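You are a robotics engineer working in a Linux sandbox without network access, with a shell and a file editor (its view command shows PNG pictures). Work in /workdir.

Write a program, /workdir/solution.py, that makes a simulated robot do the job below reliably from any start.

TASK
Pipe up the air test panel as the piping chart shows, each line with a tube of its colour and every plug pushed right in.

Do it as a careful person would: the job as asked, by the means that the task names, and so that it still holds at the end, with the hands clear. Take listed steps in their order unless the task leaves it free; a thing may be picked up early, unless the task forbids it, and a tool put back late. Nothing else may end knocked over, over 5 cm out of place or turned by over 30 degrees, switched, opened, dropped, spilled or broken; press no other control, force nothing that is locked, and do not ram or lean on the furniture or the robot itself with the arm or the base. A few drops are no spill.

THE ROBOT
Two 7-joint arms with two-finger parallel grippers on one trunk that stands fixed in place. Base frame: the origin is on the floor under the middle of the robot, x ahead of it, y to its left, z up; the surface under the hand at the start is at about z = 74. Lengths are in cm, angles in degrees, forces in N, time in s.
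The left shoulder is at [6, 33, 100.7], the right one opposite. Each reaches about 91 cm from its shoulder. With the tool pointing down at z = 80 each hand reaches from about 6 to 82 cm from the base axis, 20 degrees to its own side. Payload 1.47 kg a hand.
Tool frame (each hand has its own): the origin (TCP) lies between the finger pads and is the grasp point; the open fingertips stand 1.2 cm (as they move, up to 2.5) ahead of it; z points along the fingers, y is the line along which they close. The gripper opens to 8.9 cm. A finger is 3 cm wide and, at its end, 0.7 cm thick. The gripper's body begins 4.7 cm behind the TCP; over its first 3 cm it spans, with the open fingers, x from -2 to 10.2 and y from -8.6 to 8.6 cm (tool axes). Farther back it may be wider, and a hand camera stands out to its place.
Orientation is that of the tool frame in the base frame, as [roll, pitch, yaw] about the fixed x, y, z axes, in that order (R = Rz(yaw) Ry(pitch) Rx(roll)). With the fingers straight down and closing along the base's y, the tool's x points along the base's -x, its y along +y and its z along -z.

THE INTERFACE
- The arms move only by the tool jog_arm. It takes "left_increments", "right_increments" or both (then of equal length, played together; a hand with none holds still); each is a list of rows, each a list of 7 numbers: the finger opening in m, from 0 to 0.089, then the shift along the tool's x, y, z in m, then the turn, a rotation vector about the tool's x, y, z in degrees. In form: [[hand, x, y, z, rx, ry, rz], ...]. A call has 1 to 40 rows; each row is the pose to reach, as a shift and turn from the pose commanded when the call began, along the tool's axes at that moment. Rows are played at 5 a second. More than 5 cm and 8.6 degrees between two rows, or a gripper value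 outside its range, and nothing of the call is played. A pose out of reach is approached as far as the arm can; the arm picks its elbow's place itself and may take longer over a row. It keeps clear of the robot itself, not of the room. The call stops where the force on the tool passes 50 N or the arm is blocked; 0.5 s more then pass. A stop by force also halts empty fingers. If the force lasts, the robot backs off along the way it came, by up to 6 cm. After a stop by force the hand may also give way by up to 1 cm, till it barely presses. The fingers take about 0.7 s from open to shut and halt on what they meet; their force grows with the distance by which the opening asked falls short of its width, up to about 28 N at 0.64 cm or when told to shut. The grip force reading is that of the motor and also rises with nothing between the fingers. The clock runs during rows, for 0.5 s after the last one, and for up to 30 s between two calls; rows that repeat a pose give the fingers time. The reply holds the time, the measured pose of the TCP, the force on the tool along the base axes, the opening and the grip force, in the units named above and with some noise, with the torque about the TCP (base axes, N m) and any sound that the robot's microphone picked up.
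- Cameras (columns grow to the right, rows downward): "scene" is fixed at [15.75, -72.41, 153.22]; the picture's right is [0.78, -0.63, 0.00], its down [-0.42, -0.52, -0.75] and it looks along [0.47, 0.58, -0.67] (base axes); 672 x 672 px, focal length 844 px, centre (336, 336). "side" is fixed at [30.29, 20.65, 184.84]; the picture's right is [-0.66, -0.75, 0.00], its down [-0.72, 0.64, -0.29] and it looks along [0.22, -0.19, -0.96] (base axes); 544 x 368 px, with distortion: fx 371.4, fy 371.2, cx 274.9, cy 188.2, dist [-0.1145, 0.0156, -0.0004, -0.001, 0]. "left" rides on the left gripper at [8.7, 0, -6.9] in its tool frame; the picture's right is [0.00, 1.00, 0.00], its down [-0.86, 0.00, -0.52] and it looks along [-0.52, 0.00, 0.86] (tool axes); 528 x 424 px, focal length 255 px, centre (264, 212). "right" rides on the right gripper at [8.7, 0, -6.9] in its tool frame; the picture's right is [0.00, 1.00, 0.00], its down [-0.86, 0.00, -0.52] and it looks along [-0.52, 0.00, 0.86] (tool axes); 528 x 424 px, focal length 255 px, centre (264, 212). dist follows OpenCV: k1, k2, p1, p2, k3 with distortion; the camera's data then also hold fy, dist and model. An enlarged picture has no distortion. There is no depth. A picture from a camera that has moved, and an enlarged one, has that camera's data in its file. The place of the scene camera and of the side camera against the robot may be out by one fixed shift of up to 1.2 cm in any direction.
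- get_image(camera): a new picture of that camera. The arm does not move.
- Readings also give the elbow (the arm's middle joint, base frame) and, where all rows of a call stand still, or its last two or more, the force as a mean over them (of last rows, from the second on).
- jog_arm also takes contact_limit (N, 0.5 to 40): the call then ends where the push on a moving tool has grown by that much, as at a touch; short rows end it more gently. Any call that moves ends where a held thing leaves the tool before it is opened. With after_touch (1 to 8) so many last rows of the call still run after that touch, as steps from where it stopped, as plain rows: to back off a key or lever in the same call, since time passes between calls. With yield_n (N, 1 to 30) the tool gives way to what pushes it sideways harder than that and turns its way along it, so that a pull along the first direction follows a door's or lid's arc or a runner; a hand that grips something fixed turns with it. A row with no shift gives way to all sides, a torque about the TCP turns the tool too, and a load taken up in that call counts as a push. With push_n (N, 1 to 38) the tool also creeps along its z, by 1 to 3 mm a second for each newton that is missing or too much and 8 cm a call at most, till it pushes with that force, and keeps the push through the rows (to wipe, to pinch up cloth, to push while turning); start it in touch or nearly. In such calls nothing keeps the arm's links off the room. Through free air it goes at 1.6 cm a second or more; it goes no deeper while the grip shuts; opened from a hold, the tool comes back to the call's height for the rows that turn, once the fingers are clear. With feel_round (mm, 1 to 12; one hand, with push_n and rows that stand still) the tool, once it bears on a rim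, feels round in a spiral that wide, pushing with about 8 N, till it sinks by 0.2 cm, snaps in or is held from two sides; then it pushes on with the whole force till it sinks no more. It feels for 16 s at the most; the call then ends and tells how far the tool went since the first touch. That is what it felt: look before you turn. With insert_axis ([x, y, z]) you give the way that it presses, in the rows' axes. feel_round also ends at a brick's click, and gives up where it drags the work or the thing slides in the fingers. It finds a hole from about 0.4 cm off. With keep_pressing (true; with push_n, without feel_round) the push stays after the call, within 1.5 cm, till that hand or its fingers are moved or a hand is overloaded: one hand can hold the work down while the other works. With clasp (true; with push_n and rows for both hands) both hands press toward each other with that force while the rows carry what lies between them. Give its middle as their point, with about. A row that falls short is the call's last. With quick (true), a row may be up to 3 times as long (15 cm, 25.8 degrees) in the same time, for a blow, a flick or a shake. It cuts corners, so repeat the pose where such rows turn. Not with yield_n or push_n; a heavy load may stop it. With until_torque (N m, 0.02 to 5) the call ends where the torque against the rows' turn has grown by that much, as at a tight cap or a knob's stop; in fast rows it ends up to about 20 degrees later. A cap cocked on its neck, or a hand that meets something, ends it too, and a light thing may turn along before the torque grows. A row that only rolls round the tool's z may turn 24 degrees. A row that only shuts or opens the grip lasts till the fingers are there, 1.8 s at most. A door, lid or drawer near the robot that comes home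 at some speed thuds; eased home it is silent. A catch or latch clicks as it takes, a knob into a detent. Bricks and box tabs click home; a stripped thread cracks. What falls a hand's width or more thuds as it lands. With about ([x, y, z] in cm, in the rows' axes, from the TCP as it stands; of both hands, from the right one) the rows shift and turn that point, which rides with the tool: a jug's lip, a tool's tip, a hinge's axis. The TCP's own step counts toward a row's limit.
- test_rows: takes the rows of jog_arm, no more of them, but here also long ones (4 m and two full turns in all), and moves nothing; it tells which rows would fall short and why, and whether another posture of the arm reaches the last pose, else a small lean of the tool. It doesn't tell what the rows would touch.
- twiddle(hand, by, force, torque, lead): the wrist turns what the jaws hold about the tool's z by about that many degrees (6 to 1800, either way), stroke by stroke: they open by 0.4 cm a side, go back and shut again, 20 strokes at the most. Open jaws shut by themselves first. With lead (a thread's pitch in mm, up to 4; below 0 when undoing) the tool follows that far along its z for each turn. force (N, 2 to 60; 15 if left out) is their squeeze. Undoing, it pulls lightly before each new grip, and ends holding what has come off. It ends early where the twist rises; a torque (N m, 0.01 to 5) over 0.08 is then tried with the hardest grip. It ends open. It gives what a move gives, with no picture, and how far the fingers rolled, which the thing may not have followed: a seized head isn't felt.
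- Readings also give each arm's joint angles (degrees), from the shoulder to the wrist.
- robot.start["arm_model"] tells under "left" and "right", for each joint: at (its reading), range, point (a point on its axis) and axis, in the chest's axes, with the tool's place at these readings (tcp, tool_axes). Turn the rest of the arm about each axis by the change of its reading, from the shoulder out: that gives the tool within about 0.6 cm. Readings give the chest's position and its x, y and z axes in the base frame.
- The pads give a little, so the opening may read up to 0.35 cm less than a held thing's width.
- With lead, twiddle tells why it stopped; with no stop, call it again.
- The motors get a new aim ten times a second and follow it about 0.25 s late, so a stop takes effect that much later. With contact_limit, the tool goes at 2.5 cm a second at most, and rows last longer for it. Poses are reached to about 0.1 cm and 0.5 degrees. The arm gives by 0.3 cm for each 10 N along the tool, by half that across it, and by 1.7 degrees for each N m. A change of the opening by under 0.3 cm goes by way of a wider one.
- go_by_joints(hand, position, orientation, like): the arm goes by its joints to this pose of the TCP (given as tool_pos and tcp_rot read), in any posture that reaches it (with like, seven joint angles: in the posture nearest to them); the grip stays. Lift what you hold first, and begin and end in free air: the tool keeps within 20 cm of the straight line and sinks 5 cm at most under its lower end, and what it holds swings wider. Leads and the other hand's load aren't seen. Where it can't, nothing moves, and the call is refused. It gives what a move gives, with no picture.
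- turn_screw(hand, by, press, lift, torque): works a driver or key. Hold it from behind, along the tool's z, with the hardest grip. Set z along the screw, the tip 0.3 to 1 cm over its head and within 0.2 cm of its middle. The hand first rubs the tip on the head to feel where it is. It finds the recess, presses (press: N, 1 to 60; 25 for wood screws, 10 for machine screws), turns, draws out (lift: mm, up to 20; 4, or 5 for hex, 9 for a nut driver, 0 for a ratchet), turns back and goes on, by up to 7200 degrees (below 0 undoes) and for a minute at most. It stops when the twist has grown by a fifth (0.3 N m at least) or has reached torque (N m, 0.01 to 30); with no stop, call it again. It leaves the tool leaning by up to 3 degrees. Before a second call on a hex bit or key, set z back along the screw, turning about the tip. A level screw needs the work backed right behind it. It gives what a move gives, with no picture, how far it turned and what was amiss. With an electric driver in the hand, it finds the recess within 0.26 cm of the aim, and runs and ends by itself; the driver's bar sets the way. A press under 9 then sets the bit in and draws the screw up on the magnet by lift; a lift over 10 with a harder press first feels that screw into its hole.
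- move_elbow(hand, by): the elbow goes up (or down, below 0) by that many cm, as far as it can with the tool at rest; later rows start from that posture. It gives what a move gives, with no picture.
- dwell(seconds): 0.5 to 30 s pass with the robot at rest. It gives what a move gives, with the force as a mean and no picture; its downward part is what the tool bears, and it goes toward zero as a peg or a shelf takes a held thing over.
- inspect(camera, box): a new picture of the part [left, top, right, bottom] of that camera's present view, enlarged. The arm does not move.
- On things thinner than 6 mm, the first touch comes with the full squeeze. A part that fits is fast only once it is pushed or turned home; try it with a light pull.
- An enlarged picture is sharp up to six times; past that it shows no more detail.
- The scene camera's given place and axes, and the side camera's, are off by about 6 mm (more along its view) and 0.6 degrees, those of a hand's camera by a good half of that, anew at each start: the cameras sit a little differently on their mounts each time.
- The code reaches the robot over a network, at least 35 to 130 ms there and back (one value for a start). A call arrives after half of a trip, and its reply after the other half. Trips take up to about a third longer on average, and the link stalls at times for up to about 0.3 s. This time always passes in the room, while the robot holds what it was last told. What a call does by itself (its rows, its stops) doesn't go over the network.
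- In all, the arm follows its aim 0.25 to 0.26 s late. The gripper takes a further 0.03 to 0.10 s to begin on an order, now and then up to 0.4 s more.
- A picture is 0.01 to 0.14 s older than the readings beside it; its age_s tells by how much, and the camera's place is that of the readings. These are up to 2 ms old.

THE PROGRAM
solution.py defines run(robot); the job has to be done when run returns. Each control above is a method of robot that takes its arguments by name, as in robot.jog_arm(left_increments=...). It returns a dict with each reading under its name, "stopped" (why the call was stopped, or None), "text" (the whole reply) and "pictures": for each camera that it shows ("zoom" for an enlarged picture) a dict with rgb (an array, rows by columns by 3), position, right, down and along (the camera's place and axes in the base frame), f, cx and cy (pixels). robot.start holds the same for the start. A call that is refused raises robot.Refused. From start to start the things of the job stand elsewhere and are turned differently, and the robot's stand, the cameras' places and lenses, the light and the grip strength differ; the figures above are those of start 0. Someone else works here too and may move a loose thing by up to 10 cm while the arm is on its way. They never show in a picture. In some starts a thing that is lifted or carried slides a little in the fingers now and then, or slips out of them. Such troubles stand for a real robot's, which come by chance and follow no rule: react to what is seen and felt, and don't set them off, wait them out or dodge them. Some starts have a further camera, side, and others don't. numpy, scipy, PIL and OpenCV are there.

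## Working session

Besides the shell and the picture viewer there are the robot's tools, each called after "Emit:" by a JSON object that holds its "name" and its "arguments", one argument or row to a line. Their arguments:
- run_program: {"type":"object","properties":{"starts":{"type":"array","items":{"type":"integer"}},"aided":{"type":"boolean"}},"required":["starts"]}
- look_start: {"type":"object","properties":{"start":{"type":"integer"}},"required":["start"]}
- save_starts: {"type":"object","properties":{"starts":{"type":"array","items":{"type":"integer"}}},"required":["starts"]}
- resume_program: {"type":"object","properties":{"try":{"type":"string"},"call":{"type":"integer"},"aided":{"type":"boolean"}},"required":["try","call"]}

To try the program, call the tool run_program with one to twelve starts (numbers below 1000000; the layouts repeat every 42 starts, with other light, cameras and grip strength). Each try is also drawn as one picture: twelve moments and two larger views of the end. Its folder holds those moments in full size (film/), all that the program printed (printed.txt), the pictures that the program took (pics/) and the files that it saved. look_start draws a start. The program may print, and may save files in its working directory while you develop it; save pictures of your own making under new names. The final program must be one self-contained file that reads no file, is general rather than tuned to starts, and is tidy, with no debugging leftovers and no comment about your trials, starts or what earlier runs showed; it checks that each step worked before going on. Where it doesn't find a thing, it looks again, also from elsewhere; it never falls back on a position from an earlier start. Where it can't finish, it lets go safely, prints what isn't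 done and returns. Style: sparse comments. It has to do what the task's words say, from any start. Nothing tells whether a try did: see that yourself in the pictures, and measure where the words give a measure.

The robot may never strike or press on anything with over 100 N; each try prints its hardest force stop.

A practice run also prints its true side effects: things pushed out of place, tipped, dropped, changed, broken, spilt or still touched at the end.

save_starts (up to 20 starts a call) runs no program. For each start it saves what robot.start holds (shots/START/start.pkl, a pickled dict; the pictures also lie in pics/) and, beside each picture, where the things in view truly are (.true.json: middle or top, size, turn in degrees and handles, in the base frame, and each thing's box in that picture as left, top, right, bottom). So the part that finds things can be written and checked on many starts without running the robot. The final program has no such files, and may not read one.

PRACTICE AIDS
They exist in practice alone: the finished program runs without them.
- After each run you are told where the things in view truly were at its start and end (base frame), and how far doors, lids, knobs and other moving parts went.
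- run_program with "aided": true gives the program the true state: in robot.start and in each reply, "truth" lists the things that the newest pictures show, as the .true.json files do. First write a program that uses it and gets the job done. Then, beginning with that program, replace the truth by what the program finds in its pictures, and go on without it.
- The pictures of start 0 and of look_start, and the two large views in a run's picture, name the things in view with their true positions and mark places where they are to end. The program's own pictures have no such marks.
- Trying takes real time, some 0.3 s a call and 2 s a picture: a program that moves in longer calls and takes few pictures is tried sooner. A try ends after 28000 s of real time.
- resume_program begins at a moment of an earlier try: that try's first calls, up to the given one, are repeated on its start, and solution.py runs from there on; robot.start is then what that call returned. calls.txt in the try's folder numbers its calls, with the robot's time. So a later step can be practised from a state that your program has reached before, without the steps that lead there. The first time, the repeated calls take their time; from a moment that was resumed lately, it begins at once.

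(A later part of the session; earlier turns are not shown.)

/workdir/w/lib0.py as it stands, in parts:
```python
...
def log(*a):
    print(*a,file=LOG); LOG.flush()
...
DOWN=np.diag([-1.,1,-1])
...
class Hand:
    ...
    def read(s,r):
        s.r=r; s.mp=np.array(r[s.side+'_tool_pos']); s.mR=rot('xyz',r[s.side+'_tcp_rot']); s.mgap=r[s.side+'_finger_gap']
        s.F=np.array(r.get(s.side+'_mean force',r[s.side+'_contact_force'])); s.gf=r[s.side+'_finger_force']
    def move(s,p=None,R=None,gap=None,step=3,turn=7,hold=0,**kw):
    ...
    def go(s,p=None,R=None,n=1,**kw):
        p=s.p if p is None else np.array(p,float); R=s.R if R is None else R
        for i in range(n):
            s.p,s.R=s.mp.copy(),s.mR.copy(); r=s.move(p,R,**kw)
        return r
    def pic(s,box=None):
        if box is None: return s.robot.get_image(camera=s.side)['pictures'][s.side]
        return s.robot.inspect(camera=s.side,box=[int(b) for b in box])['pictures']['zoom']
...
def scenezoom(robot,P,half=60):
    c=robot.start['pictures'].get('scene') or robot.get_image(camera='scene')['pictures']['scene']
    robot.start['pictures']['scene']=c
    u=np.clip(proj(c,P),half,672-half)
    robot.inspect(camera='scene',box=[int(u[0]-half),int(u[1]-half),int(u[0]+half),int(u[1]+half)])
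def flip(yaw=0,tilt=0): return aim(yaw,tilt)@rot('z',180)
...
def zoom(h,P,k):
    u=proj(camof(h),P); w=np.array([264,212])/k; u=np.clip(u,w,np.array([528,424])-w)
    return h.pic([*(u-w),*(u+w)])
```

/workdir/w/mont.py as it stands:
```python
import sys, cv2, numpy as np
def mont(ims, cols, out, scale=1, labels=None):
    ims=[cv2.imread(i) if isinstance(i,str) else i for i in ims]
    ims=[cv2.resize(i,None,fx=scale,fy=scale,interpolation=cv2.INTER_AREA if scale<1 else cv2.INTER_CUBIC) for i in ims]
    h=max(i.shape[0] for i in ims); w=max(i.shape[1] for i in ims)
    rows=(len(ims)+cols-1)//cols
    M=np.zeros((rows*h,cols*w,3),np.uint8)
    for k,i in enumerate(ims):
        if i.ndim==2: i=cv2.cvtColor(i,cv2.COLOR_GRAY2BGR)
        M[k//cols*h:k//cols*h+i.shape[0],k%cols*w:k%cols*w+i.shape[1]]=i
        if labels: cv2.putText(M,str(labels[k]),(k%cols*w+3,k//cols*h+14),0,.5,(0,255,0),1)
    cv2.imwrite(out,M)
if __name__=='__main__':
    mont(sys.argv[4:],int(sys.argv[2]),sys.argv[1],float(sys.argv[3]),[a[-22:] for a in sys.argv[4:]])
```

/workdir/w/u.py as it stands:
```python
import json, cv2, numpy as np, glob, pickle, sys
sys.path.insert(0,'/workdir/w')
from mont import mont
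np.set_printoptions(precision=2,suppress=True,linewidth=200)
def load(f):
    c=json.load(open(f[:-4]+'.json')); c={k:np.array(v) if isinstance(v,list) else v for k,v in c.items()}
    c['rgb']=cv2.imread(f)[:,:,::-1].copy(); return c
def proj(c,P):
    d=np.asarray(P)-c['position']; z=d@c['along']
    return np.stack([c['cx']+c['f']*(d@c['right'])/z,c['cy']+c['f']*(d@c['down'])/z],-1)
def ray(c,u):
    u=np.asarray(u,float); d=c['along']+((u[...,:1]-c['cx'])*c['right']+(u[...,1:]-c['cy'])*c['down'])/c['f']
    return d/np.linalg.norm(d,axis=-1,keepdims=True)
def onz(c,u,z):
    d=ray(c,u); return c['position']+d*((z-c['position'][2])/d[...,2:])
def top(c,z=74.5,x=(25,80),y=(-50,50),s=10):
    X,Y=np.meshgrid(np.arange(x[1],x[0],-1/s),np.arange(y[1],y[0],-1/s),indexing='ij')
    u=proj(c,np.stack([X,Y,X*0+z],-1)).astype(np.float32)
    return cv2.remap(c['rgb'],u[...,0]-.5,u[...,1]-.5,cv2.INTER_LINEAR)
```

```bash
cd /workdir; d=$(ls -d runs/* | tail -1); cat $d/log.txt | sed 's/ F .*el / el /'; tail -1 $d/calls.txt; python3 w/mont.py w/a.png 5 0.6 $(ls $d/pics/*.png | grep -v 000_ | sed -n '2p;4p;6p;8p;9p;10p;12p;14p;16p;17p')
```

```text
2.0 right to [ 42. -33. 105.] at [ 42.03 -32.85 104.8 ] [179.9, -0.1, 180.0] el [1.6, -46.08, 127.35] q [  56  -34  -43  125  -22   82 -158] {}
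4.9 left to [56.3  5.  88.6] at [56.28  4.9  88.44] [-179.8, 24.9, -179.8] el [14.55, 23.6, 127.87] q [  57   16  -26  122  -16   24 -134] {}
6.8 left to [58.3  9.  92.6] at [58.35  9.03 92.69] [180.0, 0.0, 179.8] el [19.46, 23.62, 125.33] q [  42   24  -21   94    9   64 -162] {}
9.1 left to [54.3  3.  83.6] at [54.33  3.11 83.76] [179.8, 35.0, 179.9] el [13.21, 18.44, 126.07] q [  77   25  -46  128  -35    7 -108] {}
12.0 left to [56.3 27.  88.6] at [56.21 26.8  88.65] [179.9, 20.2, 179.9] el [12.57, 31.38, 129.68] q [  36    3  -29  136   -4   22 -169] {}
15.4 left to [48. 20. 98.] at [48.11 20.24 97.87] [179.9, -0.2, -90.0] el [8.55, 33.85, 130.39] q [ 45  -7 -27 122  -3  64 -70] {}
18.6 left to [48. 20. 98.] at [48.   19.92 98.11] [-179.8, -0.1, -0.9] el [8.47, 33.59, 130.58] q [ 38  -6 -20 121  -3  65  19] {}
21.5 left to [54.3 26.  86.6] at [54.21 25.97 86.55] [179.6, -49.7, 0.2] el [12.85, 32.33, 129.84] q [  12    3   -4  138 -154   12  159] {}
24.2 left to [54.3  3.  86.6] at [54.38  3.02 86.5 ] [-179.8, -50.0, -0.1] el [16.98, 26.46, 127.64] q [  29   15    8  126 -100   29  126] {}
26.1 left to [56.3  5.  84.6] at [56.25  4.99 84.54] [-179.9, -65.1, -19.9] el [18.26, 26.46, 126.89] q [  24   18    7  131 -160   36  167] {}
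28.3 left to [54.3  9.  88.6] at [54.4   8.97 88.69] [-179.8, -30.0, -0.1] el [13.93, 28.75, 129.24] q [ 26   8   1 131 -44  20  66] {}
31.2 left to [45. 30. 80.] at [44.94 30.03 79.96] [-179.9, -15.2, -70.0] el [12.02, 32.96, 129.89] q [ -1   2   1 148  31  28 -97] {}
35.8 left to [45. 30. 80.] at [45.05 29.96 79.92] [180.0, -15.0, 70.0] el [12.7, 32.43, 129.56] q [ -2   3  10 146 -30  32 105] {}
38.3 left to [38. 20. 80.] at [37.93 20.04 79.98] [-179.9, -15.1, -0.3] el [6.38, 32.07, 130.32] q [ 13  -9   9 165 -22  11  42] {}
40.9 left to [38. 20. 80.] at [37.99 20.04 79.98] [179.9, -15.3, -69.9] el [8.05, 36.11, 130.27] q [ 58 -10 -41 162  18  18 -69] {}
43.1 left to [50.  0. 80.] at [50.1  -0.08 79.77] [-180.0, -14.6, -69.8] el [15.25, 17.64, 124.44] q [ 67  28 -33 118  45  32 -68] {}
47.6 left to [50.  0. 80.] at [49.98  0.04 80.21] [179.7, -15.1, 69.8] el [8.61, 6.68, 114.13] q [ 95  59 -68 101  44  63  84] {}
52.0 left to [56. 36. 80.] at [55.83 35.96 79.77] [179.4, -15.1, -59.8] el [21.37, 27.29, 125.43] q [  33   24  -42  124   48   42 -103] {}
54.4 left to [56. 36. 80.] at [56.02 36.03 80.09] [-179.6, -15.2, 0.1] el [19.08, 22.96, 125.61] q [ 54  27 -54 131  52  25 -41] {}
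56.7 left to [ 42.  33. 100.] at [ 42.19  33.27 100.01] [179.9, -25.0, 0.3] el [-6.34, 15.05, 121.03] q [ 133   54 -141  152   46   56  -35] {}
59.8 right to [ 56.3 -16.   88.6] at [ 56.25 -16.32  88.81] [-179.7, 24.9, 179.9] el [12.69, -27.42, 129.01] q [  68    8  -49  134   -9   18 -150] {}
61.6 right to [ 58.3 -20.   92.6] at [ 58.36 -19.89  92.56] [179.9, 0.1, -179.8] el [17.43, -24.94, 126.99] q [  50   19  -40  104   14   61 -176] {}
63.7 right to [ 54.3 -14.   83.6] at [ 54.31 -14.04  83.68] [179.9, 35.0, -179.8] el [12.45, -20.85, 126.78] q [  81   21  -58  143  -15   -6 -135] {}
67.2 right to [ 56.3 -38.   88.6] at [ 56.13 -37.91  88.58] [179.9, 20.4, 179.7] el [12.03, -37.66, 129.4] q [ -82    8   75  136  -15   22 -176] {}
70.7 right to [ 48. -20.  98.] at [ 47.88 -19.85  97.93] [-179.6, 0.2, 90.0] el [9.5, -36.2, 129.84] q [-108   10  128  121   -8   66  -66] {}
73.9 right to [ 48. -20.  98.] at [ 48.2  -20.16  98.03] [-179.9, 0.0, 1.1] el [9.25, -35.11, 129.83] q [-116    8  135  121   -6   65   21] {}
77.3 right to [ 54.3 -37.   86.6] at [ 54.34 -36.85  86.73] [180.0, -50.0, -0.1] el [7.65, -53.92, 121.89] q [-100   43   85  144 -138   24   98] {}
80.0 right to [ 54.3 -14.   86.6] at [ 54.33 -14.33  86.53] [179.9, -50.0, 0.1] el [21.07, -46.38, 122.94] q [ -57   40   85  141 -121   52  113] {}
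81.8 right to [ 56.3 -16.   84.6] at [ 56.2  -15.76  84.59] [-179.9, -65.1, 19.9] el [21.05, -52.14, 117.89] q [ -64   52   75  142 -168   42  120] {}
84.1 right to [ 54.3 -20.   88.6] at [ 54.35 -20.04  88.67] [-179.9, -30.1, -0.1] el [14.54, -42.34, 127.52] q [-73  23  88 137 -73  28  72] {}
87.0 right to [ 45. -30.  80.] at [ 44.86 -30.03  79.96] [-179.9, -15.1, 70.4] el [10.19, -57.59, 116.23] q [-93  57  86 144 -63  48 -30] {}
91.8 right to [ 45. -30.  80.] at [ 45.14 -30.08  80.02] [180.0, -15.1, -70.5] el [14.06, -39.31, 128.51] q [-68  15  76 144 -49  40 118] {}
94.5 right to [ 38. -20.  80.] at [ 38.01 -19.91  79.91] [179.8, -15.3, 0.2] el [11.18, -44.85, 127.27] q [-88  26 103 159 -72  31  77] {}
97.1 right to [ 38. -20.  80.] at [ 37.91 -20.04  80.06] [-179.7, -15.1, 70.0] el [12.08, -55.43, 118.99] q [-88  51  92 156 -68  41 -10] {}
99.2 right to [50.  0. 80.] at [50.03  0.01 79.87] [-179.6, -14.9, 69.8] el [30.3, -40.91, 116.09] q [-30  56  71 116 -65  46   4] {}
103.8 right to [50.  0. 80.] at [50.    0.02 80.  ] [-179.7, -15.1, -70.1] el [27.96, -27.74, 120.11] q [  4  42  47 100 -48  66 141] {}
108.5 right to [ 56. -36.  80.] at [ 56.   -36.01  80.17] [179.8, -14.9, 60.2] el [15.87, -55.92, 116.82] q [-78  54  74 123 -55  47 -33] {}
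110.9 right to [ 56. -36.  80.] at [ 56.06 -36.07  79.98] [-180.0, -14.9, -0.3] el [16.95, -48.3, 123.77] q [-68  34  62 130 -60  30  38] {}
113.2 right to [ 42. -33. 100.] at [ 41.95 -32.89  99.97] [-179.9, -25.0, 0.1] el [-6.11, -51.96, 120.5] q [-131   56  140  153  -48   58   37] {}
73 113.3 s get_image
```

View /workdir/w/a.png

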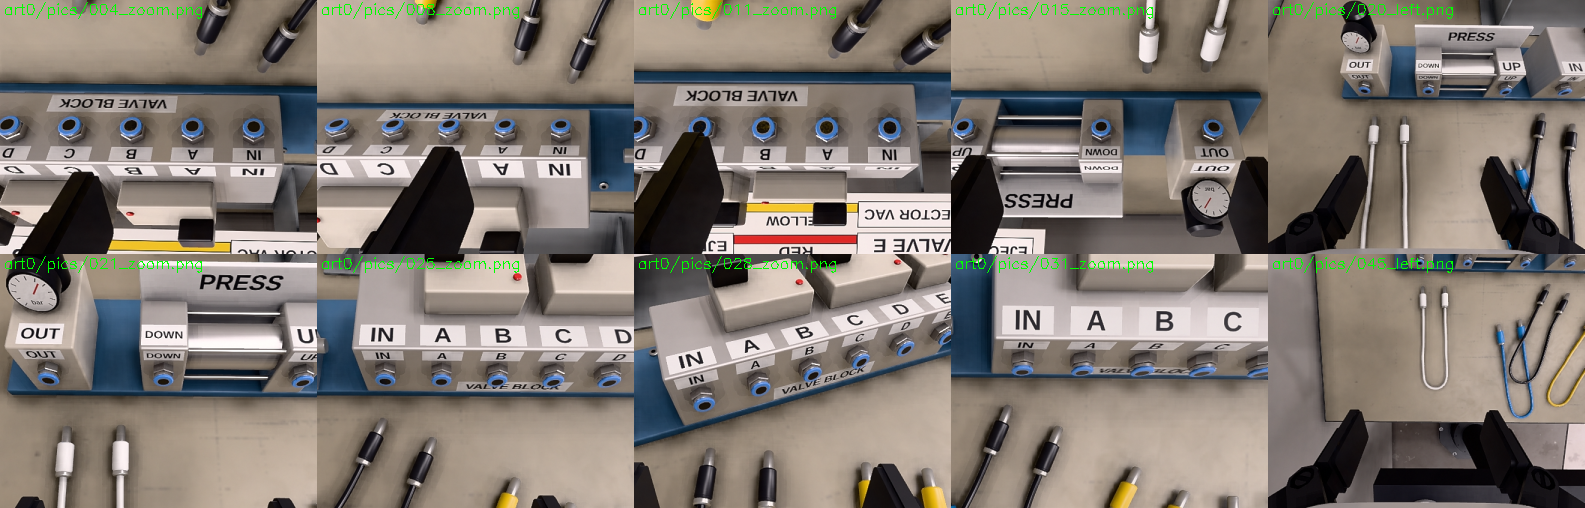

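```bash
cd /workdir; cat > w/ba.py <<'E'
from u import *
from scipy.optimize import least_squares
from scipy.spatial.transform import Rotation as Rot
def sample(img,u):
    u=np.asarray(u,np.float32)-.5; sh=u.shape[:-1]; v=u.reshape(-1,sh[-1],2)
    return cv2.remap(img,v[...,0],v[...,1],cv2.INTER_LINEAR,borderMode=cv2.BORDER_CONSTANT,borderValue=0).reshape(sh+img.shape[2:])
def ring(c,P,search=.9):
    im=c['rgb'].astype(np.float32); b=im[...,2]-im[...,0]
    u=proj(c,P); 
    if (P-c['position'])@c['along']<1 or not(15<u[0]<513 and 15<u[1]<409): return
    a=np.arange(32)*np.pi/16; e=np.stack([0*a,np.cos(a),np.sin(a)],-1)
    g=np.arange(-search,search,.08); G=np.stack(np.meshgrid([0],g,g),-1).reshape(-1,1,3)+P
    s=sample(b,proj(c,G+.6*e)).mean(1)-sample(b,proj(c,G+.3*e)).mean(1)
    if s.max()<25: return
    Q=G[s.argmax(),0]; r=np.linspace(.2,.66,47)
    for it in range(3):
        pr=sample(im[...,1]*.6+im[...,2]*.2+im[...,0]*.2,proj(c,Q+e[:,None]*r[:,None]))
        lo=np.median(pr[:,:8]); hi=np.percentile(pr[:,-10:].max(1),70); th=(lo+hi)/2
        k=(pr>th).argmax(1); ok=k>0
        if ok.sum()<26: return
        i=np.arange(32); rr=r[k]-(pr[i,k]-th)/(pr[i,k]-pr[i,k-1]+1e-6)*.01
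        A=np.c_[np.ones(32),e[:,1:],np.cos(2*a),np.sin(2*a)]; x=np.linalg.lstsq(A[ok],rr[ok])[0]
        Q=Q+[0,x[1],x[2]]
    sd=np.std((A@x-rr)[ok])
    if sd>.02: return
    return proj(c,Q),x[0],sd
Y=np.array([34.4,25.4,14.3,5.8,1.4,-3,-7.4,-11.8,-16.2,-22.7,-28.7,-35.7,-41.9,-46.4])
obs=[]; side='left'
for f in sorted(glob.glob('runs/009_start0/pics/*.png'))[4:]:
    if 'right' in f: side='right'
    if 'zoom' not in f: continue
    c=load(f); o=[(k,ring(c,np.array([66.3,y,78.6]))) for k,y in enumerate(Y)]; o=[(k,r) for k,r in o if r]
    print(f[-12:],[(k,round(r[1],3).item(),round(r[2],3).item()) for k,r in o])
    obs+=[(side=='right',c,k,r[0]) for k,r in o]
def corr(c,x):
    M=np.array([c['right'],c['down'],c['along']]).T; M2=M@Rot.from_rotvec(x[3:6]/57.3).as_matrix()
    return dict(c,position=c['position']+M@x[:3],right=M2[:,0],down=M2[:,1],along=M2[:,2],f=c['f']*(1+x[6]/100))
def res(x,fw):
    P=x[14:].reshape(14,3)
    r=[(proj(corr(c,x[7*h:7*h+7]),P[k])-u)/c['f']*((P[k]-c['position'])@c['along'])/.01 for h,c,k,u in obs]
    return np.r_[np.ravel(r),x[:14]/np.tile([.3,.3,.3,.3,.3,.3,fw],2),(x[14:]-x0[14:])/10]
x0=np.r_[np.zeros(14),np.c_[Y*0+66.3,Y,Y*0+78.6].ravel()]
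np.set_printoptions(precision=3)
for fw in (1e-3,3):
    s=least_squares(res,x0,args=(fw,),loss='soft_l1',f_scale=2); sd=np.sqrt(np.diag(np.linalg.inv(s.jac.T@s.jac)))
    print(s.x[:14].reshape(2,7),sd[:14].reshape(2,7),s.x[14:].reshape(14,3).T,sd[14:].reshape(14,3).T[:,:6],np.std(s.fun[:2*len(obs)])*.01,sep='\n')
print(s.fun[:2*len(obs)].reshape(-1,2).T.round(1))
E
python3 w/ba.py
```

```text
004_zoom.png [(3, 0.449, 0.008), (4, 0.45, 0.006), (5, 0.449, 0.008), (6, 0.451, 0.007), (7, 0.449, 0.007)]
008_zoom.png [(3, 0.447, 0.008), (4, 0.449, 0.007), (5, 0.449, 0.007), (6, 0.451, 0.01), (7, 0.452, 0.007)]
011_zoom.png [(3, 0.445, 0.008), (4, 0.448, 0.005), (5, 0.449, 0.01)]
015_zoom.png [(0, 0.445, 0.007), (1, 0.446, 0.007), (2, 0.448, 0.007)]
021_zoom.png [(0, 0.439, 0.007), (1, 0.443, 0.008), (2, 0.442, 0.008)]
025_zoom.png [(3, 0.437, 0.009), (4, 0.437, 0.008), (5, 0.443, 0.007), (6, 0.444, 0.01), (7, 0.44, 0.009)]
028_zoom.png [(3, 0.438, 0.007), (4, 0.437, 0.007), (5, 0.437, 0.006), (6, 0.437, 0.008), (7, 0.434, 0.009)]
031_zoom.png [(3, 0.444, 0.008), (4, 0.446, 0.011), (5, 0.45, 0.012), (6, 0.46, 0.013)]
049_zoom.png [(5, 0.435, 0.006), (6, 0.438, 0.006), (7, 0.436, 0.006), (8, 0.437, 0.006)]
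052_zoom.png [(4, 0.431, 0.007), (5, 0.432, 0.007), (6, 0.429, 0.007), (7, 0.43, 0.009), (8, 0.433, 0.008)]
055_zoom.png [(5, 0.438, 0.007), (6, 0.438, 0.005), (7, 0.439, 0.006), (8, 0.439, 0.008)]
059_zoom.png [(10, 0.433, 0.006), (11, 0.432, 0.006), (12, 0.433, 0.007), (13, 0.434, 0.007)]
065_zoom.png [(10, 0.439, 0.008), (11, 0.436, 0.007), (12, 0.436, 0.007), (13, 0.437, 0.007)]
069_zoom.png [(4, 0.44, 0.008), (5, 0.441, 0.01), (6, 0.437, 0.007), (7, 0.435, 0.007), (8, 0.436, 0.006)]
072_zoom.png [(4, 0.427, 0.008), (5, 0.438, 0.006), (6, 0.438, 0.006), (7, 0.437, 0.006), (8, 0.44, 0.006)]
075_zoom.png [(7, 0.452, 0.007), (8, 0.452, 0.007)]
[[ 0.07  -0.06  -0.166 -0.3    0.303 -0.397  0.   ]
 [ 0.313  0.119 -0.412  0.424  0.129  0.208 -0.   ]]
[[0.015 0.038 0.013 0.093 0.033 0.026 0.001]
 [0.014 0.042 0.014 0.099 0.032 0.027 0.001]]
[[ 66.068  66.067  66.066  66.077  66.098  66.096  66.092  66.087  66.102  66.3    66.118  66.12   66.115  66.103]
 [ 34.525  25.513  14.505   6.017   1.604  -2.804  -7.213 -11.615 -16.012 -22.7   -28.486 -35.502 -41.512 -46.02 ]
 [ 78.798  78.799  78.807  78.793  78.775  78.773  78.776  78.782  78.737  78.6    78.741  78.741  78.748  78.746]]
[[0.024 0.024 0.025 0.011 0.01  0.008]
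 [0.015 0.008 0.02  0.005 0.005 0.006]
 [0.026 0.025 0.025 0.012 0.009 0.008]]
0.013256541546069511
[[ 0.088 -0.157 -0.504 -0.529  0.253 -0.372  1.481]
 [ 0.325  0.145 -0.247  0.498  0.1    0.229 -0.689]]
[[0.016 0.052 0.113 0.123 0.036 0.027 0.497]
 [0.016 0.048 0.11  0.114 0.036 0.027 0.472]]
[[ 66.082  66.074  66.064  66.089  66.101  66.1    66.097  66.093  66.1    66.3    66.124  66.123  66.115  66.101]
 [ 34.524  25.511  14.507   6.015   1.603  -2.806  -7.213 -11.615 -16.014 -22.7   -28.486 -35.503 -41.514 -46.023]
 [ 78.796  78.798  78.807  78.792  78.779  78.772  78.771  78.771  78.733  78.6    78.736  78.736  78.742  78.739]]
[[0.024 0.024 0.024 0.012 0.01  0.009]
 [0.015 0.008 0.019 0.005 0.005 0.006]
 [0.026 0.025 0.025 0.012 0.009 0.008]]
0.012494725044082174
[[-1.1 -1.4 -1.  -0.6  0.1  0.6  0.  -0.3 -0.1  0.3  0.9  0.5  0.8  1.4  0.3 -0.6  1.4  0.3 -0.6  0.9  0.9  0.7  0.1 -0.5 -0.1 -0.8 -0.9 -0.5  0.1  0.   0.3 -0.2 -0.9  0.2  0.2  0.3  0.9  0.5 -0.1
  -0.6 -0.5 -0.9 -0.4 -0.7 -0.7  0.  -0.1  0.   0.1  0.1 -0.1  0.   0.1  0.1 -0.3  0.5  0.3 -0.1 -0.7  0.3 -0.3 -0.2  0.1  0.4  0.7  0.8]
 [ 0.9  0.4  0.  -0.1  0.  -0.1  0.1 -0.  -0.4 -0.6  0.1 -0.9 -1.3  0.3  0.   0.   0.   0.  -0.1  0.4 -0.2 -0.   0.2  0.2  1.7  1.1  1.4  1.5  1.4 -1.  -2.1 -1.9 -1.5 -0.6 -0.4 -0.3 -2.4 -0.6 -0.5
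  -0.3 -0.2 -1.   5.   5.3  5.4  2.6 -0.  -0.  -0.  -0.   0.  -0.   0.   0.   2.6  2.4  2.   1.8  2.2 -1.3 -2.4 -3.  -3.2 -2.8 -0.8 -1.2]]
```

```bash
cd /workdir; cat > w/e.py <<'E'
def tr(robot,L,name):
    r=robot.get_image(camera=L.side)
    T=[t for t in r['truth'] if t['name']==name]; T.sort(key=lambda t:np.linalg.norm(t['centre']-L.mp))
    log('TRUE',[(t['centre'],t['yaw'],t['tilt']) for t in T[:1]])
def byj(h,p,R,like):
    r=h.robot.go_by_joints(hand=h.side,position=list(map(float,p)),orientation=Rot.from_matrix(R).as_euler('xyz',degrees=True).tolist(),like=like)
    h.read(r); h.p,h.R=h.mp.copy(),h.mR.copy(); log(r['clock'],'byj',h.mp,r[h.side+'_tcp_rot'],r[h.side+'_joint angles'],r[h.side+'_elbow'],r['stopped'])
def run(robot):
    L,R=Hand(robot,'left'),Hand(robot,'right')
    byj(R,[50,-30,100],flip(0,15),[4,0,0,120,0,50,0])
    byj(L,[55,29,92],flip(0,15),[4,10,0,120,0,40,0])
    L.go([60.2,29.1,81],flip(2,15),gap=3,hold=1); L.pic()
    L.go([60.2,29.1,76.95],step=1,hold=1); L.pic()
    L.move(gap=0,hold=1); tr(robot,L,'white plug'); scenezoom(robot,L.mp)
    tip=L.mR.T@(np.array([64,29.18,74.7])-L.mp); tip[1]=0; log(tip); zoom(L,L.mp+L.mR@tip-[1.5,0,0],3.5)
    L.move(L.p+[-2,0,6]); 
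    F=flip(0,15); port=np.array([66.07,14.505,78.8])
    L.go(port-F@tip-[2,0,-1],F); 
    def servo(goal,gain=1,**kw):
        e=goal-(L.mp+L.mR@tip); w=Rot.from_matrix(F@L.mR.T).as_rotvec()*gain
        R2=Rot.from_rotvec(w).as_matrix()@L.R
        L.move(L.p+L.R@tip+e*gain-R2@tip,R2,**kw); log('   tip',L.mp+L.mR@tip-port)
    for off in ([0,.14,0],[0,0,.14],[0,0,-.14],[0,-.09,0],[0,0,0]):
        for i in range(3):
            servo(port+off+[-.3,0,0],step=.4)
            if np.linalg.norm((L.mp+L.mR@tip-port-off)[1:])<.03: break
        L.move(L.p+[.7,0,0],step=.2,hold=2); log('   TIP',off,L.mp+L.mR@tip-port)
        if any(off): L.move(L.p-[.7,0,0],step=.2)
    L.pic(); zoom(L,port,3.5)
    for i in range(14):
        t=L.mp+L.mR@tip
        servo(np.r_[t[0]+.25,port[1:]],gain=.8,hold=2)
        if np.linalg.norm(L.F)>30: break
    tr(robot,L,'white plug'); scenezoom(robot,L.mp); zoom(L,port,3.5)
    L.move(L.p+[-.6,0,0],hold=2)
    L.move(gap=2.6,hold=2)
    L.move(L.p+[-2,0,7]); tr(robot,L,'white plug'); scenezoom(robot,[65,14,78.6]); zoom(L,port,3.5)
E
cat w/lib0.py w/e.py > solution.py
```

```text
(no output)
```

Emit:
{"name": "run_program", "arguments": {
  "starts": [0],
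  "aided": true
}}

```text
start 0: the program ran to its end; ended at 63 s after 59 calls; force stops 0; side effects: none; picture: runs/010_start0/film.png
truly, at the start (base frame, cm): black air tube middle [50.7, 9.3, 75.1]; black plug middle [62.5, 7.4, 74.7], turned -112.0 degrees; black plug middle [60.7, 2.9, 74.7], turned -112.0 degrees; white air tube middle [49.8, 31.2, 74.4]; white plug middle [61.5, 33.9, 74.7], turned -88.0 degrees; white plug middle [61.7, 29.1, 74.7], turned -88.0 degrees; blue air tube middle [42.8, -16.5, 74.4]; blue plug middle [54.5, -13.6, 74.7], turned -88.0 degrees; blue plug middle [54.6, -18.3, 74.7], turned -87.0 degrees; white air tube middle [41.7, -28.6, 74.8]; white plug middle [50.0, -20.3, 74.7], turned -57.0 degrees; white plug middle [51.5, -22.1, 74.7], turned -44.0 degrees; blue air tube middle [43.0, 11.4, 74.4]; blue plug middle [53.9, 16.5, 74.7], turned -77.0 degrees; blue plug middle [55.0, 11.8, 74.7], turned -77.0 degrees; red air tube middle [42.9, -30.6, 74.7]
truly, at the end (base frame, cm): black air tube middle [50.2, 8.1, 75.0]; black plug middle [62.7, 7.3, 74.7], turned -109.0 degrees; black plug middle [57.7, -2.4, 74.7], turned -133.0 degrees; white air tube middle [52.6, 17.2, 75.9]; white plug middle [61.3, 27.0, 74.7], turned -56.0 degrees; white plug middle [65.4, 14.5, 78.8], turned -90.0 degrees; blue air tube middle [42.8, -16.5, 74.4]; blue plug middle [54.5, -13.6, 74.7], turned -88.0 degrees; blue plug middle [54.6, -18.3, 74.7], turned -87.0 degrees; white air tube middle [41.7, -28.6, 74.8]; white plug middle [50.0, -20.3, 74.7], turned -57.0 degrees; white plug middle [51.5, -22.1, 74.7], turned -44.0 degrees; blue air tube middle [43.0, 11.4, 74.4]; blue plug middle [53.9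, 16.5, 74.7], turned -77.0 degrees; blue plug middle [55.0, 11.8, 74.7], turned -77.0 degrees; red air tube middle [42.9, -30.6, 74.7]
```

```bash
cd /workdir; d=$(ls -d runs/* | tail -1); cat $d/log.txt | sed 's/left to //;s/ {}//' | perl -0pe 's/\n   / /g' ; tail -1 $d/calls.txt; python3 w/mont.py w/a.png 5 0.6 $(ls $d/pics/*.png | grep -v 000_ )
```

```text
59 62.6 s inspectbash: perl: command not found
```

View /workdir/w/a.png

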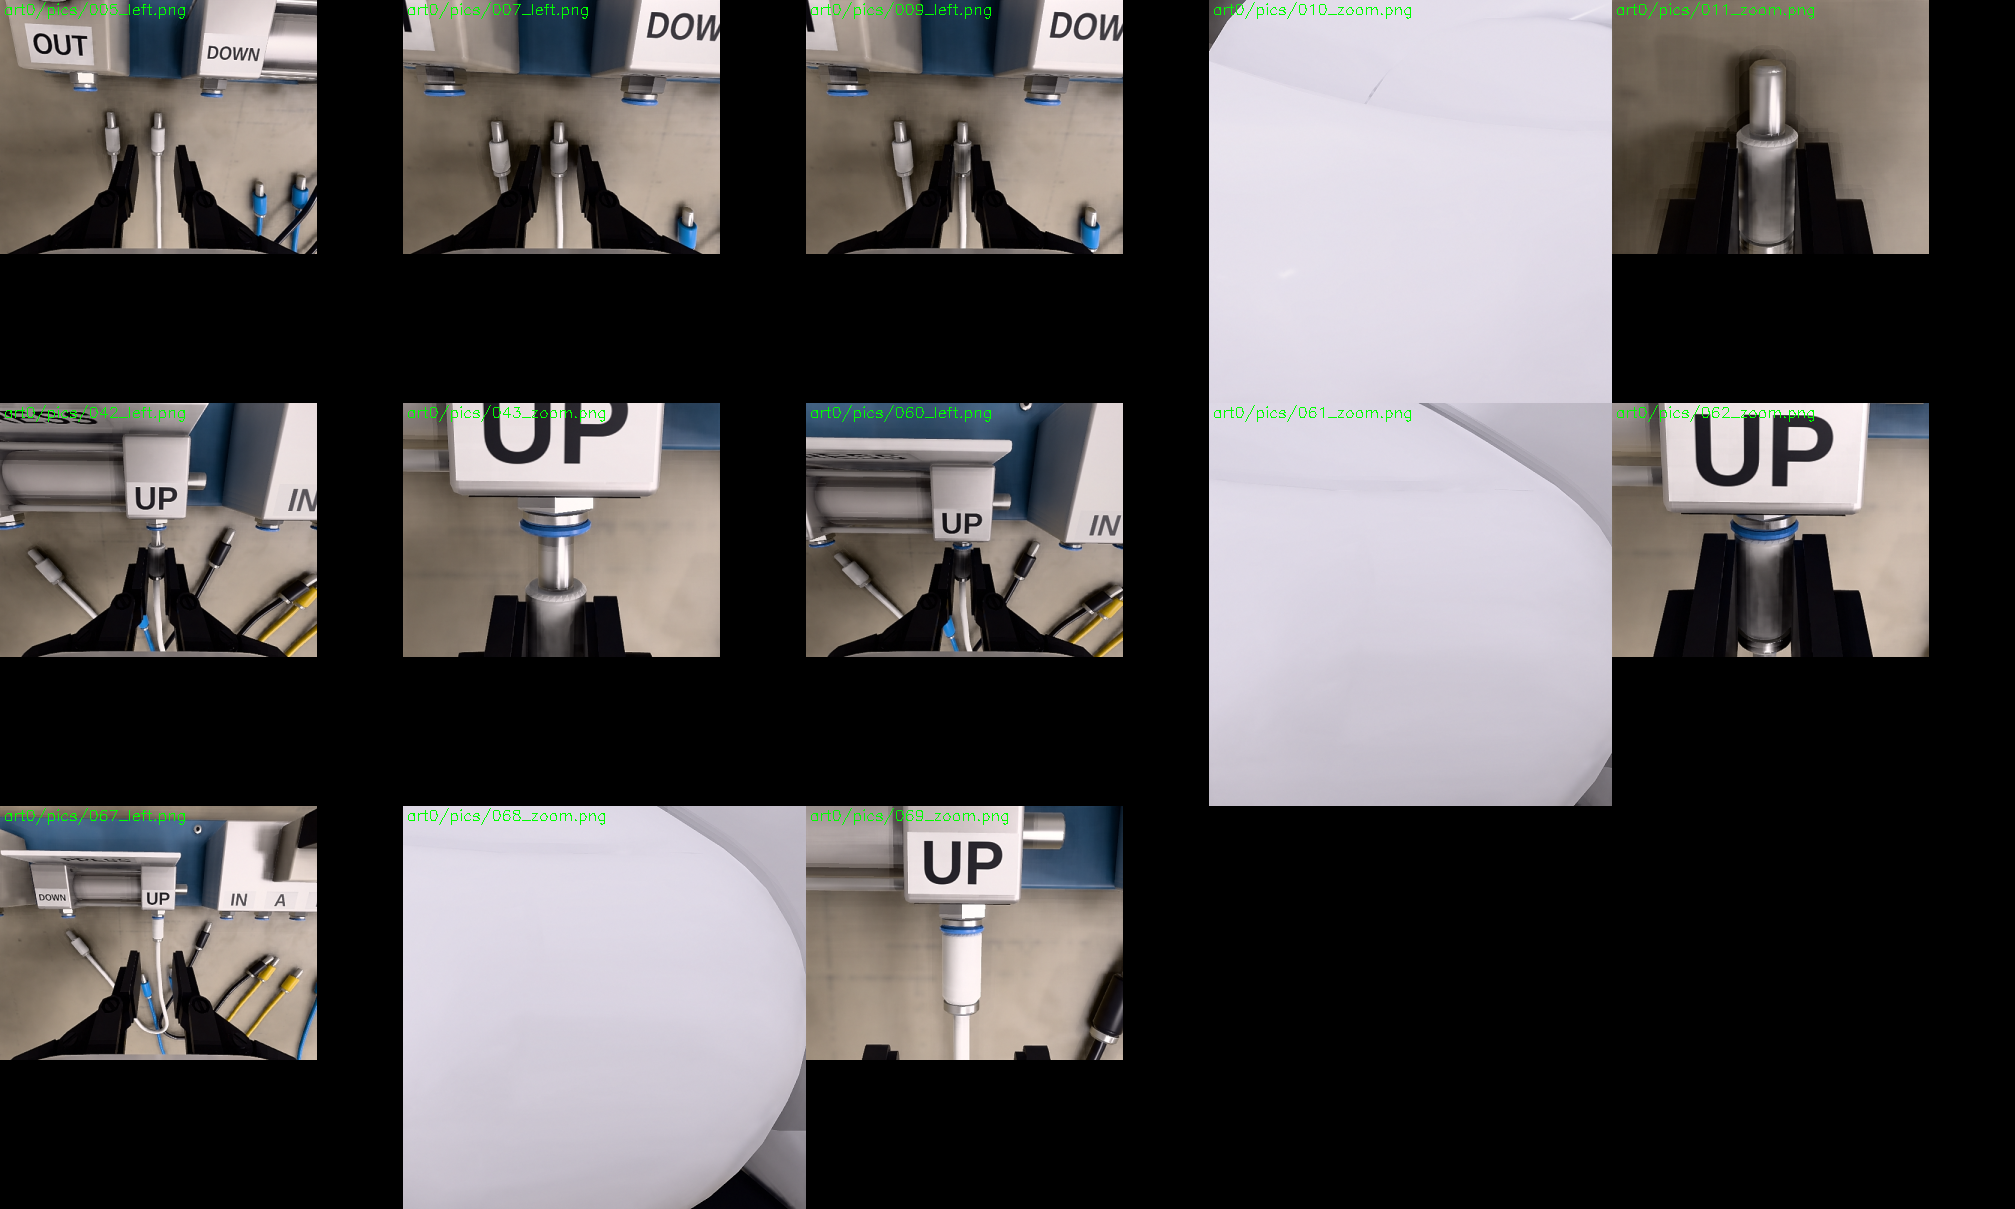

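```bash
cd /workdir; d=$(ls -d runs/* | tail -1); python3 - $d <<'E'
import sys,re
s=open(sys.argv[1]+'/log.txt').read().replace('\n   ',' ').replace('left to ','').replace(' {}','')
s=re.sub(r' at \[[^]]*\]','',s); s=re.sub(r' gap 1\.[34]\d* 2\d\.\d','',s); s=re.sub(' +',' ',s)
print(s)
E
```

```text
3.5 byj [ 50.04 -30.03 99.98] [-179.8, -14.9, -0.1] [5.1, -17.2, -0.8, 133.7, -1.6, 48.6, 5.2] [2.15, -33.62, 130.21] None
7.1 byj [55.03 28.98 91.97] [-179.9, -14.7, -0.2] [12.5, -1.6, -7.4, 131.8, -2.7, 35.2, 6.9] [10.15, 32.5, 130.37] None
8.9 [60.2 29.1 81. ] [179.8, -15.3, 2.2] F [-0.3 -0.1 -0.5] gap 3.02 0.1 el [20.8, 30.9, 126.39] q [ 11 20 -6 126 1 19 6]
10.5 [60.2 29.1 76.95] [-179.9, -15.0, 2.1] F [0.2 0.3 0.5] gap 2.94 0.0 el [22.78, 30.03, 124.96] q [ 11 25 -6 126 2 14 6]
11.9 [60.2 29.1 76.95] [-179.9, -15.0, 2.1] F [-0.14 -0.06 0.07]
TRUE [([61.7, 29.1, 74.7], -88.0, 90)]
[3.08 0. 3.22]
13.3 [58.2 29.1 82.95] [-179.9, -15.0, 2.1] F [ 0.6 -0.4 -0.4] el [17.85, 31.27, 127.78] q [ 12 14 -8 130 0 22 8]
15.6 [60.27 14.51 82.11] [-179.9, -15.0, 0.1] F [-0.3 -0.4 -0.7] el [20.86, 26.47, 125.63] q [ 26 23 -6 117 -6 26 26]
17.1 [61.8 14.74 81.08] [-179.9, -15.0, -0.4] F [-0.5 0.1 -0.1] tip [-0.46 0.17 0.1 ]
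18.7 [61.96 14.68 80.98] [-179.9, -15.0, 0.1] F [0.6 0. 0.4] tip [-0.26 0.03 -0.04]
19.4 [61.92 14.81 81.02] [-179.9, -15.0, 0.1] F [-0.2 0.6 -0.5] tip [-0.26 0.28 -0.04]
21.2 [62.62 14.81 81.02] [179.8, -14.3, 0.2] F [-7.02 1.51 1.28] TIP [0, 0.14, 0] [ 0.06 0.23 -0.17]
22.5 [61.92 14.81 81.02] [179.8, -15.1, 0.1] F [-0.6 0.4 -0.4]
23.3 [61.97 14.5 81.13] [179.8, -15.1, 0.1] F [ 0.2 -0.2 0.3] tip [-0.28 -0.06 0.13]
24.1 [61.95 14.56 81.15] [-179.9, -14.7, 0.0] F [ 0.6 -0.4 0.4] tip [-0.3 -0.04 0.07]
24.8 [61.94 14.6 81.2 ] [179.8, -15.1, 0.1] F [-0.7 0.7 -0.6] tip [-0.2 0.06 0.24]
26.6 [62.64 14.6 81.2 ] [179.8, -14.7, 0.0] F [-2.68 -0.25 -1.98] TIP [0, 0, 0.14] [ 0.25 0.01 -0.03]
27.9 [61.94 14.6 81.2 ] [179.8, -15.1, 0.1] F [ 0.8 0.9 -0.3]
28.7 [61.93 14.61 80.83] [179.8, -15.1, 0.1] F [-0.1 -0.1 -1.2] tip [-0.27 -0.05 -0.19]
29.4 [61.91 14.65 80.89] [-179.5, -15.0, -0.1] F [ 0.2 1.4 -0.9] tip [-0.31 0.14 -0.2 ]
30.2 [61.91 14.54 80.95] [-179.9, -14.7, 0.0] F [-0.3 -0.2 0.1] tip [-0.3 -0.06 -0.11]
32.0 [62.61 14.54 80.95] [179.9, -15.0, -0.4] F [-0.87 0.58 0.17] TIP [0, 0, -0.14] [ 0.4 0. -0.09]
33.3 [61.91 14.54 80.95] [179.8, -15.1, -0.4] F [-0.1 -0.3 -0.2]
34.1 [61.92 14.37 81.02] [-179.8, -14.6, 0.0] F [-1.1 -0.2 0.1] tip [-0.31 -0.02 -0.03]
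34.8 [61.92 14.32 81.02] [179.8, -15.0, 0.1] F [-0.5 -0.3 -0.4] tip [-0.26 -0.2 0. ]
35.6 [61.88 14.42 81.02] [179.8, -15.0, 0.1] F [ 0.4 -0.4 -0.1] tip [-0.36 -0.11 -0.02]
37.4 [62.58 14.42 81.02] [179.9, -14.8, 0.2] F [-2.17 1.66 -0.59] TIP [0, -0.09, 0] [ 0.24 -0.04 -0.07]
38.7 [61.88 14.42 81.02] [-179.8, -15.3, 0.1] F [ 0.2 -0.6 0.3]
39.5 [61.88 14.54 80.99] [179.8, -14.9, 0.1] F [-0.2 -0.7 0.8] tip [-0.35 -0.02 -0.01]
41.2 [62.58 14.54 80.99] [179.9, -14.9, 0.2] F [-0.02 0.16 -0.51] TIP [0, 0, 0] [ 0.3 -0.02 -0.08]
42.5 [62.78 14.56 81.05] [179.9, -14.7, 0.1] F [-1.88 -0.08 -1.47] tip [ 0.46 0.02 -0.09]
43.7 [62.97 14.55 81.1 ] [179.9, -15.0, -0.5] F [-3.82 -0.56 -2.33] tip [ 0.58 -0.01 -0.09]
44.8 [63.17 14.53 81.17] [-180.0, -15.0, 0.0] F [-3.25 -1.61 -3.21] tip [ 0.82 -0.01 -0.03]
46.0 [63.37 14.53 81.2 ] [-180.0, -15.0, 0.1] F [-3.45 -0.64 -2.93] tip [0.96 0. 0. ]
47.1 [63.57 14.54 81.2 ] [-179.9, -14.8, 0.1] F [-5.68 0.21 -2.4 ] tip [1.02 0.02 0.01]
48.3 [63.77 14.53 81.18] [-179.9, -14.7, 0.1] F [-8.22 0.74 -0.8 ] tip [ 1.1 0.02 -0.02]
49.5 [63.96 14.53 81.18] [-179.9, -14.9, -0.4] F [-10.9 1.27 0.14] tip [ 1.17 -0.01 -0.02]
50.6 [64.15 14.52 81.19] [180.0, -15.2, 0.2] F [-10.08 1.15 -0.48] tip [ 1.48 -0.01 -0.02]
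51.8 [64.36 14.54 81.21] [180.0, -14.6, -0.1] F [-10.33 -0.09 -1.47] {'heard': 'snap'} tip [ 1.57 0.01 -0.05]
53.0 [64.55 14.52 81.23] [-179.9, -14.5, 0.0] F [-13.36 1.18 -0.47] tip [ 1.67 -0.01 -0.03]
54.1 [64.73 14.54 81.23] [-179.9, -15.0, -0.1] F [-16.4 1.48 1.07] tip [ 1.67 -0.02 -0.04]
55.3 [64.93 14.55 81.26] [-179.8, -14.7, -0.1] F [-21.67 2.47 2.6 ] tip [ 1.68 -0.02 -0.07]
56.4 [65.12 14.57 81.3 ] [179.6, -14.7, 0.0] F [-23.97 1.9 3.9 ] tip [ 1.74 -0.02 -0.1 ]
57.6 [65.31 14.56 81.36] [-179.7, -14.7, 0.2] F [-26.97 2.71 2.81] tip [ 1.74 -0. -0.11]
TRUE [([65.4, 14.5, 78.8], -90.0, 91)]
58.9 [64.71 14.56 81.36] [-179.9, -15.3, 0.3] F [-14.89 1.23 -1.72]
61.1 [64.71 14.56 81.36] [-179.9, -15.2, 0.2] F [-0.38 0.16 -0.24] gap 2.53 0.0
62.4 [62.71 14.56 88.36] [179.9, -17.0, 0.3] F [0.6 0.4 0.7] gap 2.53 0.0 el [19.44, 27.41, 126.72] q [ 25 19 -6 112 -6 33 25]
TRUE [([65.4, 14.5, 78.8], -90.0, 91)]
```

```bash
cd /workdir; cat > w/t.py <<'E'
from u import *
def ony(c,u,y):
    d=ray(c,u); return c['position']+d*((y-c['position'][1])/d[1])-[66.09,34.5,74]
z=lambda n:load(f'runs/005_start0/pics/00{n}_zoom.png')
for name,n,u,y in (('OUT',4,(64,258),34.5),('knob',4,(205,65),34.5),('gauge c',4,(138,128),34.5),('reg topL',4,(48,175),36.9),('UP',4,(346,491),14.5),('signL',4,(275,172),27.3),('signR',4,(497,335),12.6),('upblock',4,(397,455),12.6),
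  ('IN',1,(665-605,203),6),('sol1',1,(920-605,28),-0.6),('valve top',1,(955-605,164),-2),('CUP',2,(1309-1210,267),-22.5),('cup',2,(1448-1210,55),-22.5),('AIR',3,(282,988-605),-46),('sil',3,(462,738-605),-46),('ej corner',3,(390,955-605),-48.3)):
    print(name,ony(z(n),np.array(u)/.9,y))
def tri(obs):
    g=[(c['position'],ray(c,u)) for c,u in obs]
    A=sum(np.eye(3)-np.outer(o[1],o[1]) for o in g); b=sum((np.eye(3)-np.outer(o[1],o[1]))@o[0] for o in g)
    return np.linalg.solve(A,b)
s=load('shots/0/pics/000_scene.png');l=load('shots/0/pics/000_left.png');r=load('shots/0/pics/000_right.png')
a=tri([(s,(304,202)),(l,(281,338))]); b=tri([(s,(499,347)),(r,(227,337))]); print(a-[66.09,34.5,74],b-[66.09,34.5,74],ony(s,(384,10),a[1]))
for st in (3,28,7,17,21,38): print(st,pickle.load(open(f'shots/{st}/start.pkl','rb'))['left_elbow'])
E
python3 w/t.py
```

```text
OUT [-0.33 -0.    3.4 ]
knob [7.04 0.   9.45]
gauge c [3.72 0.   7.83]
reg topL [0.69 2.4  5.69]
UP [ -0.13 -20.     3.49]
signL [ 5.61 -7.2   8.57]
signR [  5.64 -21.9    8.9 ]
upblock [  1.02 -21.9    5.7 ]
IN [ -0.01 -28.5    3.41]
sol1 [  6.27 -35.1   11.89]
valve top [  6.63 -36.5    6.8 ]
CUP [  0.79 -57.     2.72]
cup [  6.03 -57.     8.53]
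AIR [  2.51 -80.5    0.62]
sil [  8.17 -80.5    6.91]
ej corner [  3.12 -82.8    4.16]
[ 15.9  -16.96   7.64] [ 15.02 -58.7    7.68] [ 31.1  -16.96  33.71]
3 [3.7, 38.55, 130.03]
28 [5.37, 33.84, 130.29]
7 [4.36, 34.07, 130.27]
17 [7.37, 34.35, 130.52]
21 [7.9, 34.05, 130.49]
38 [3.97, 35.94, 130.07]
```

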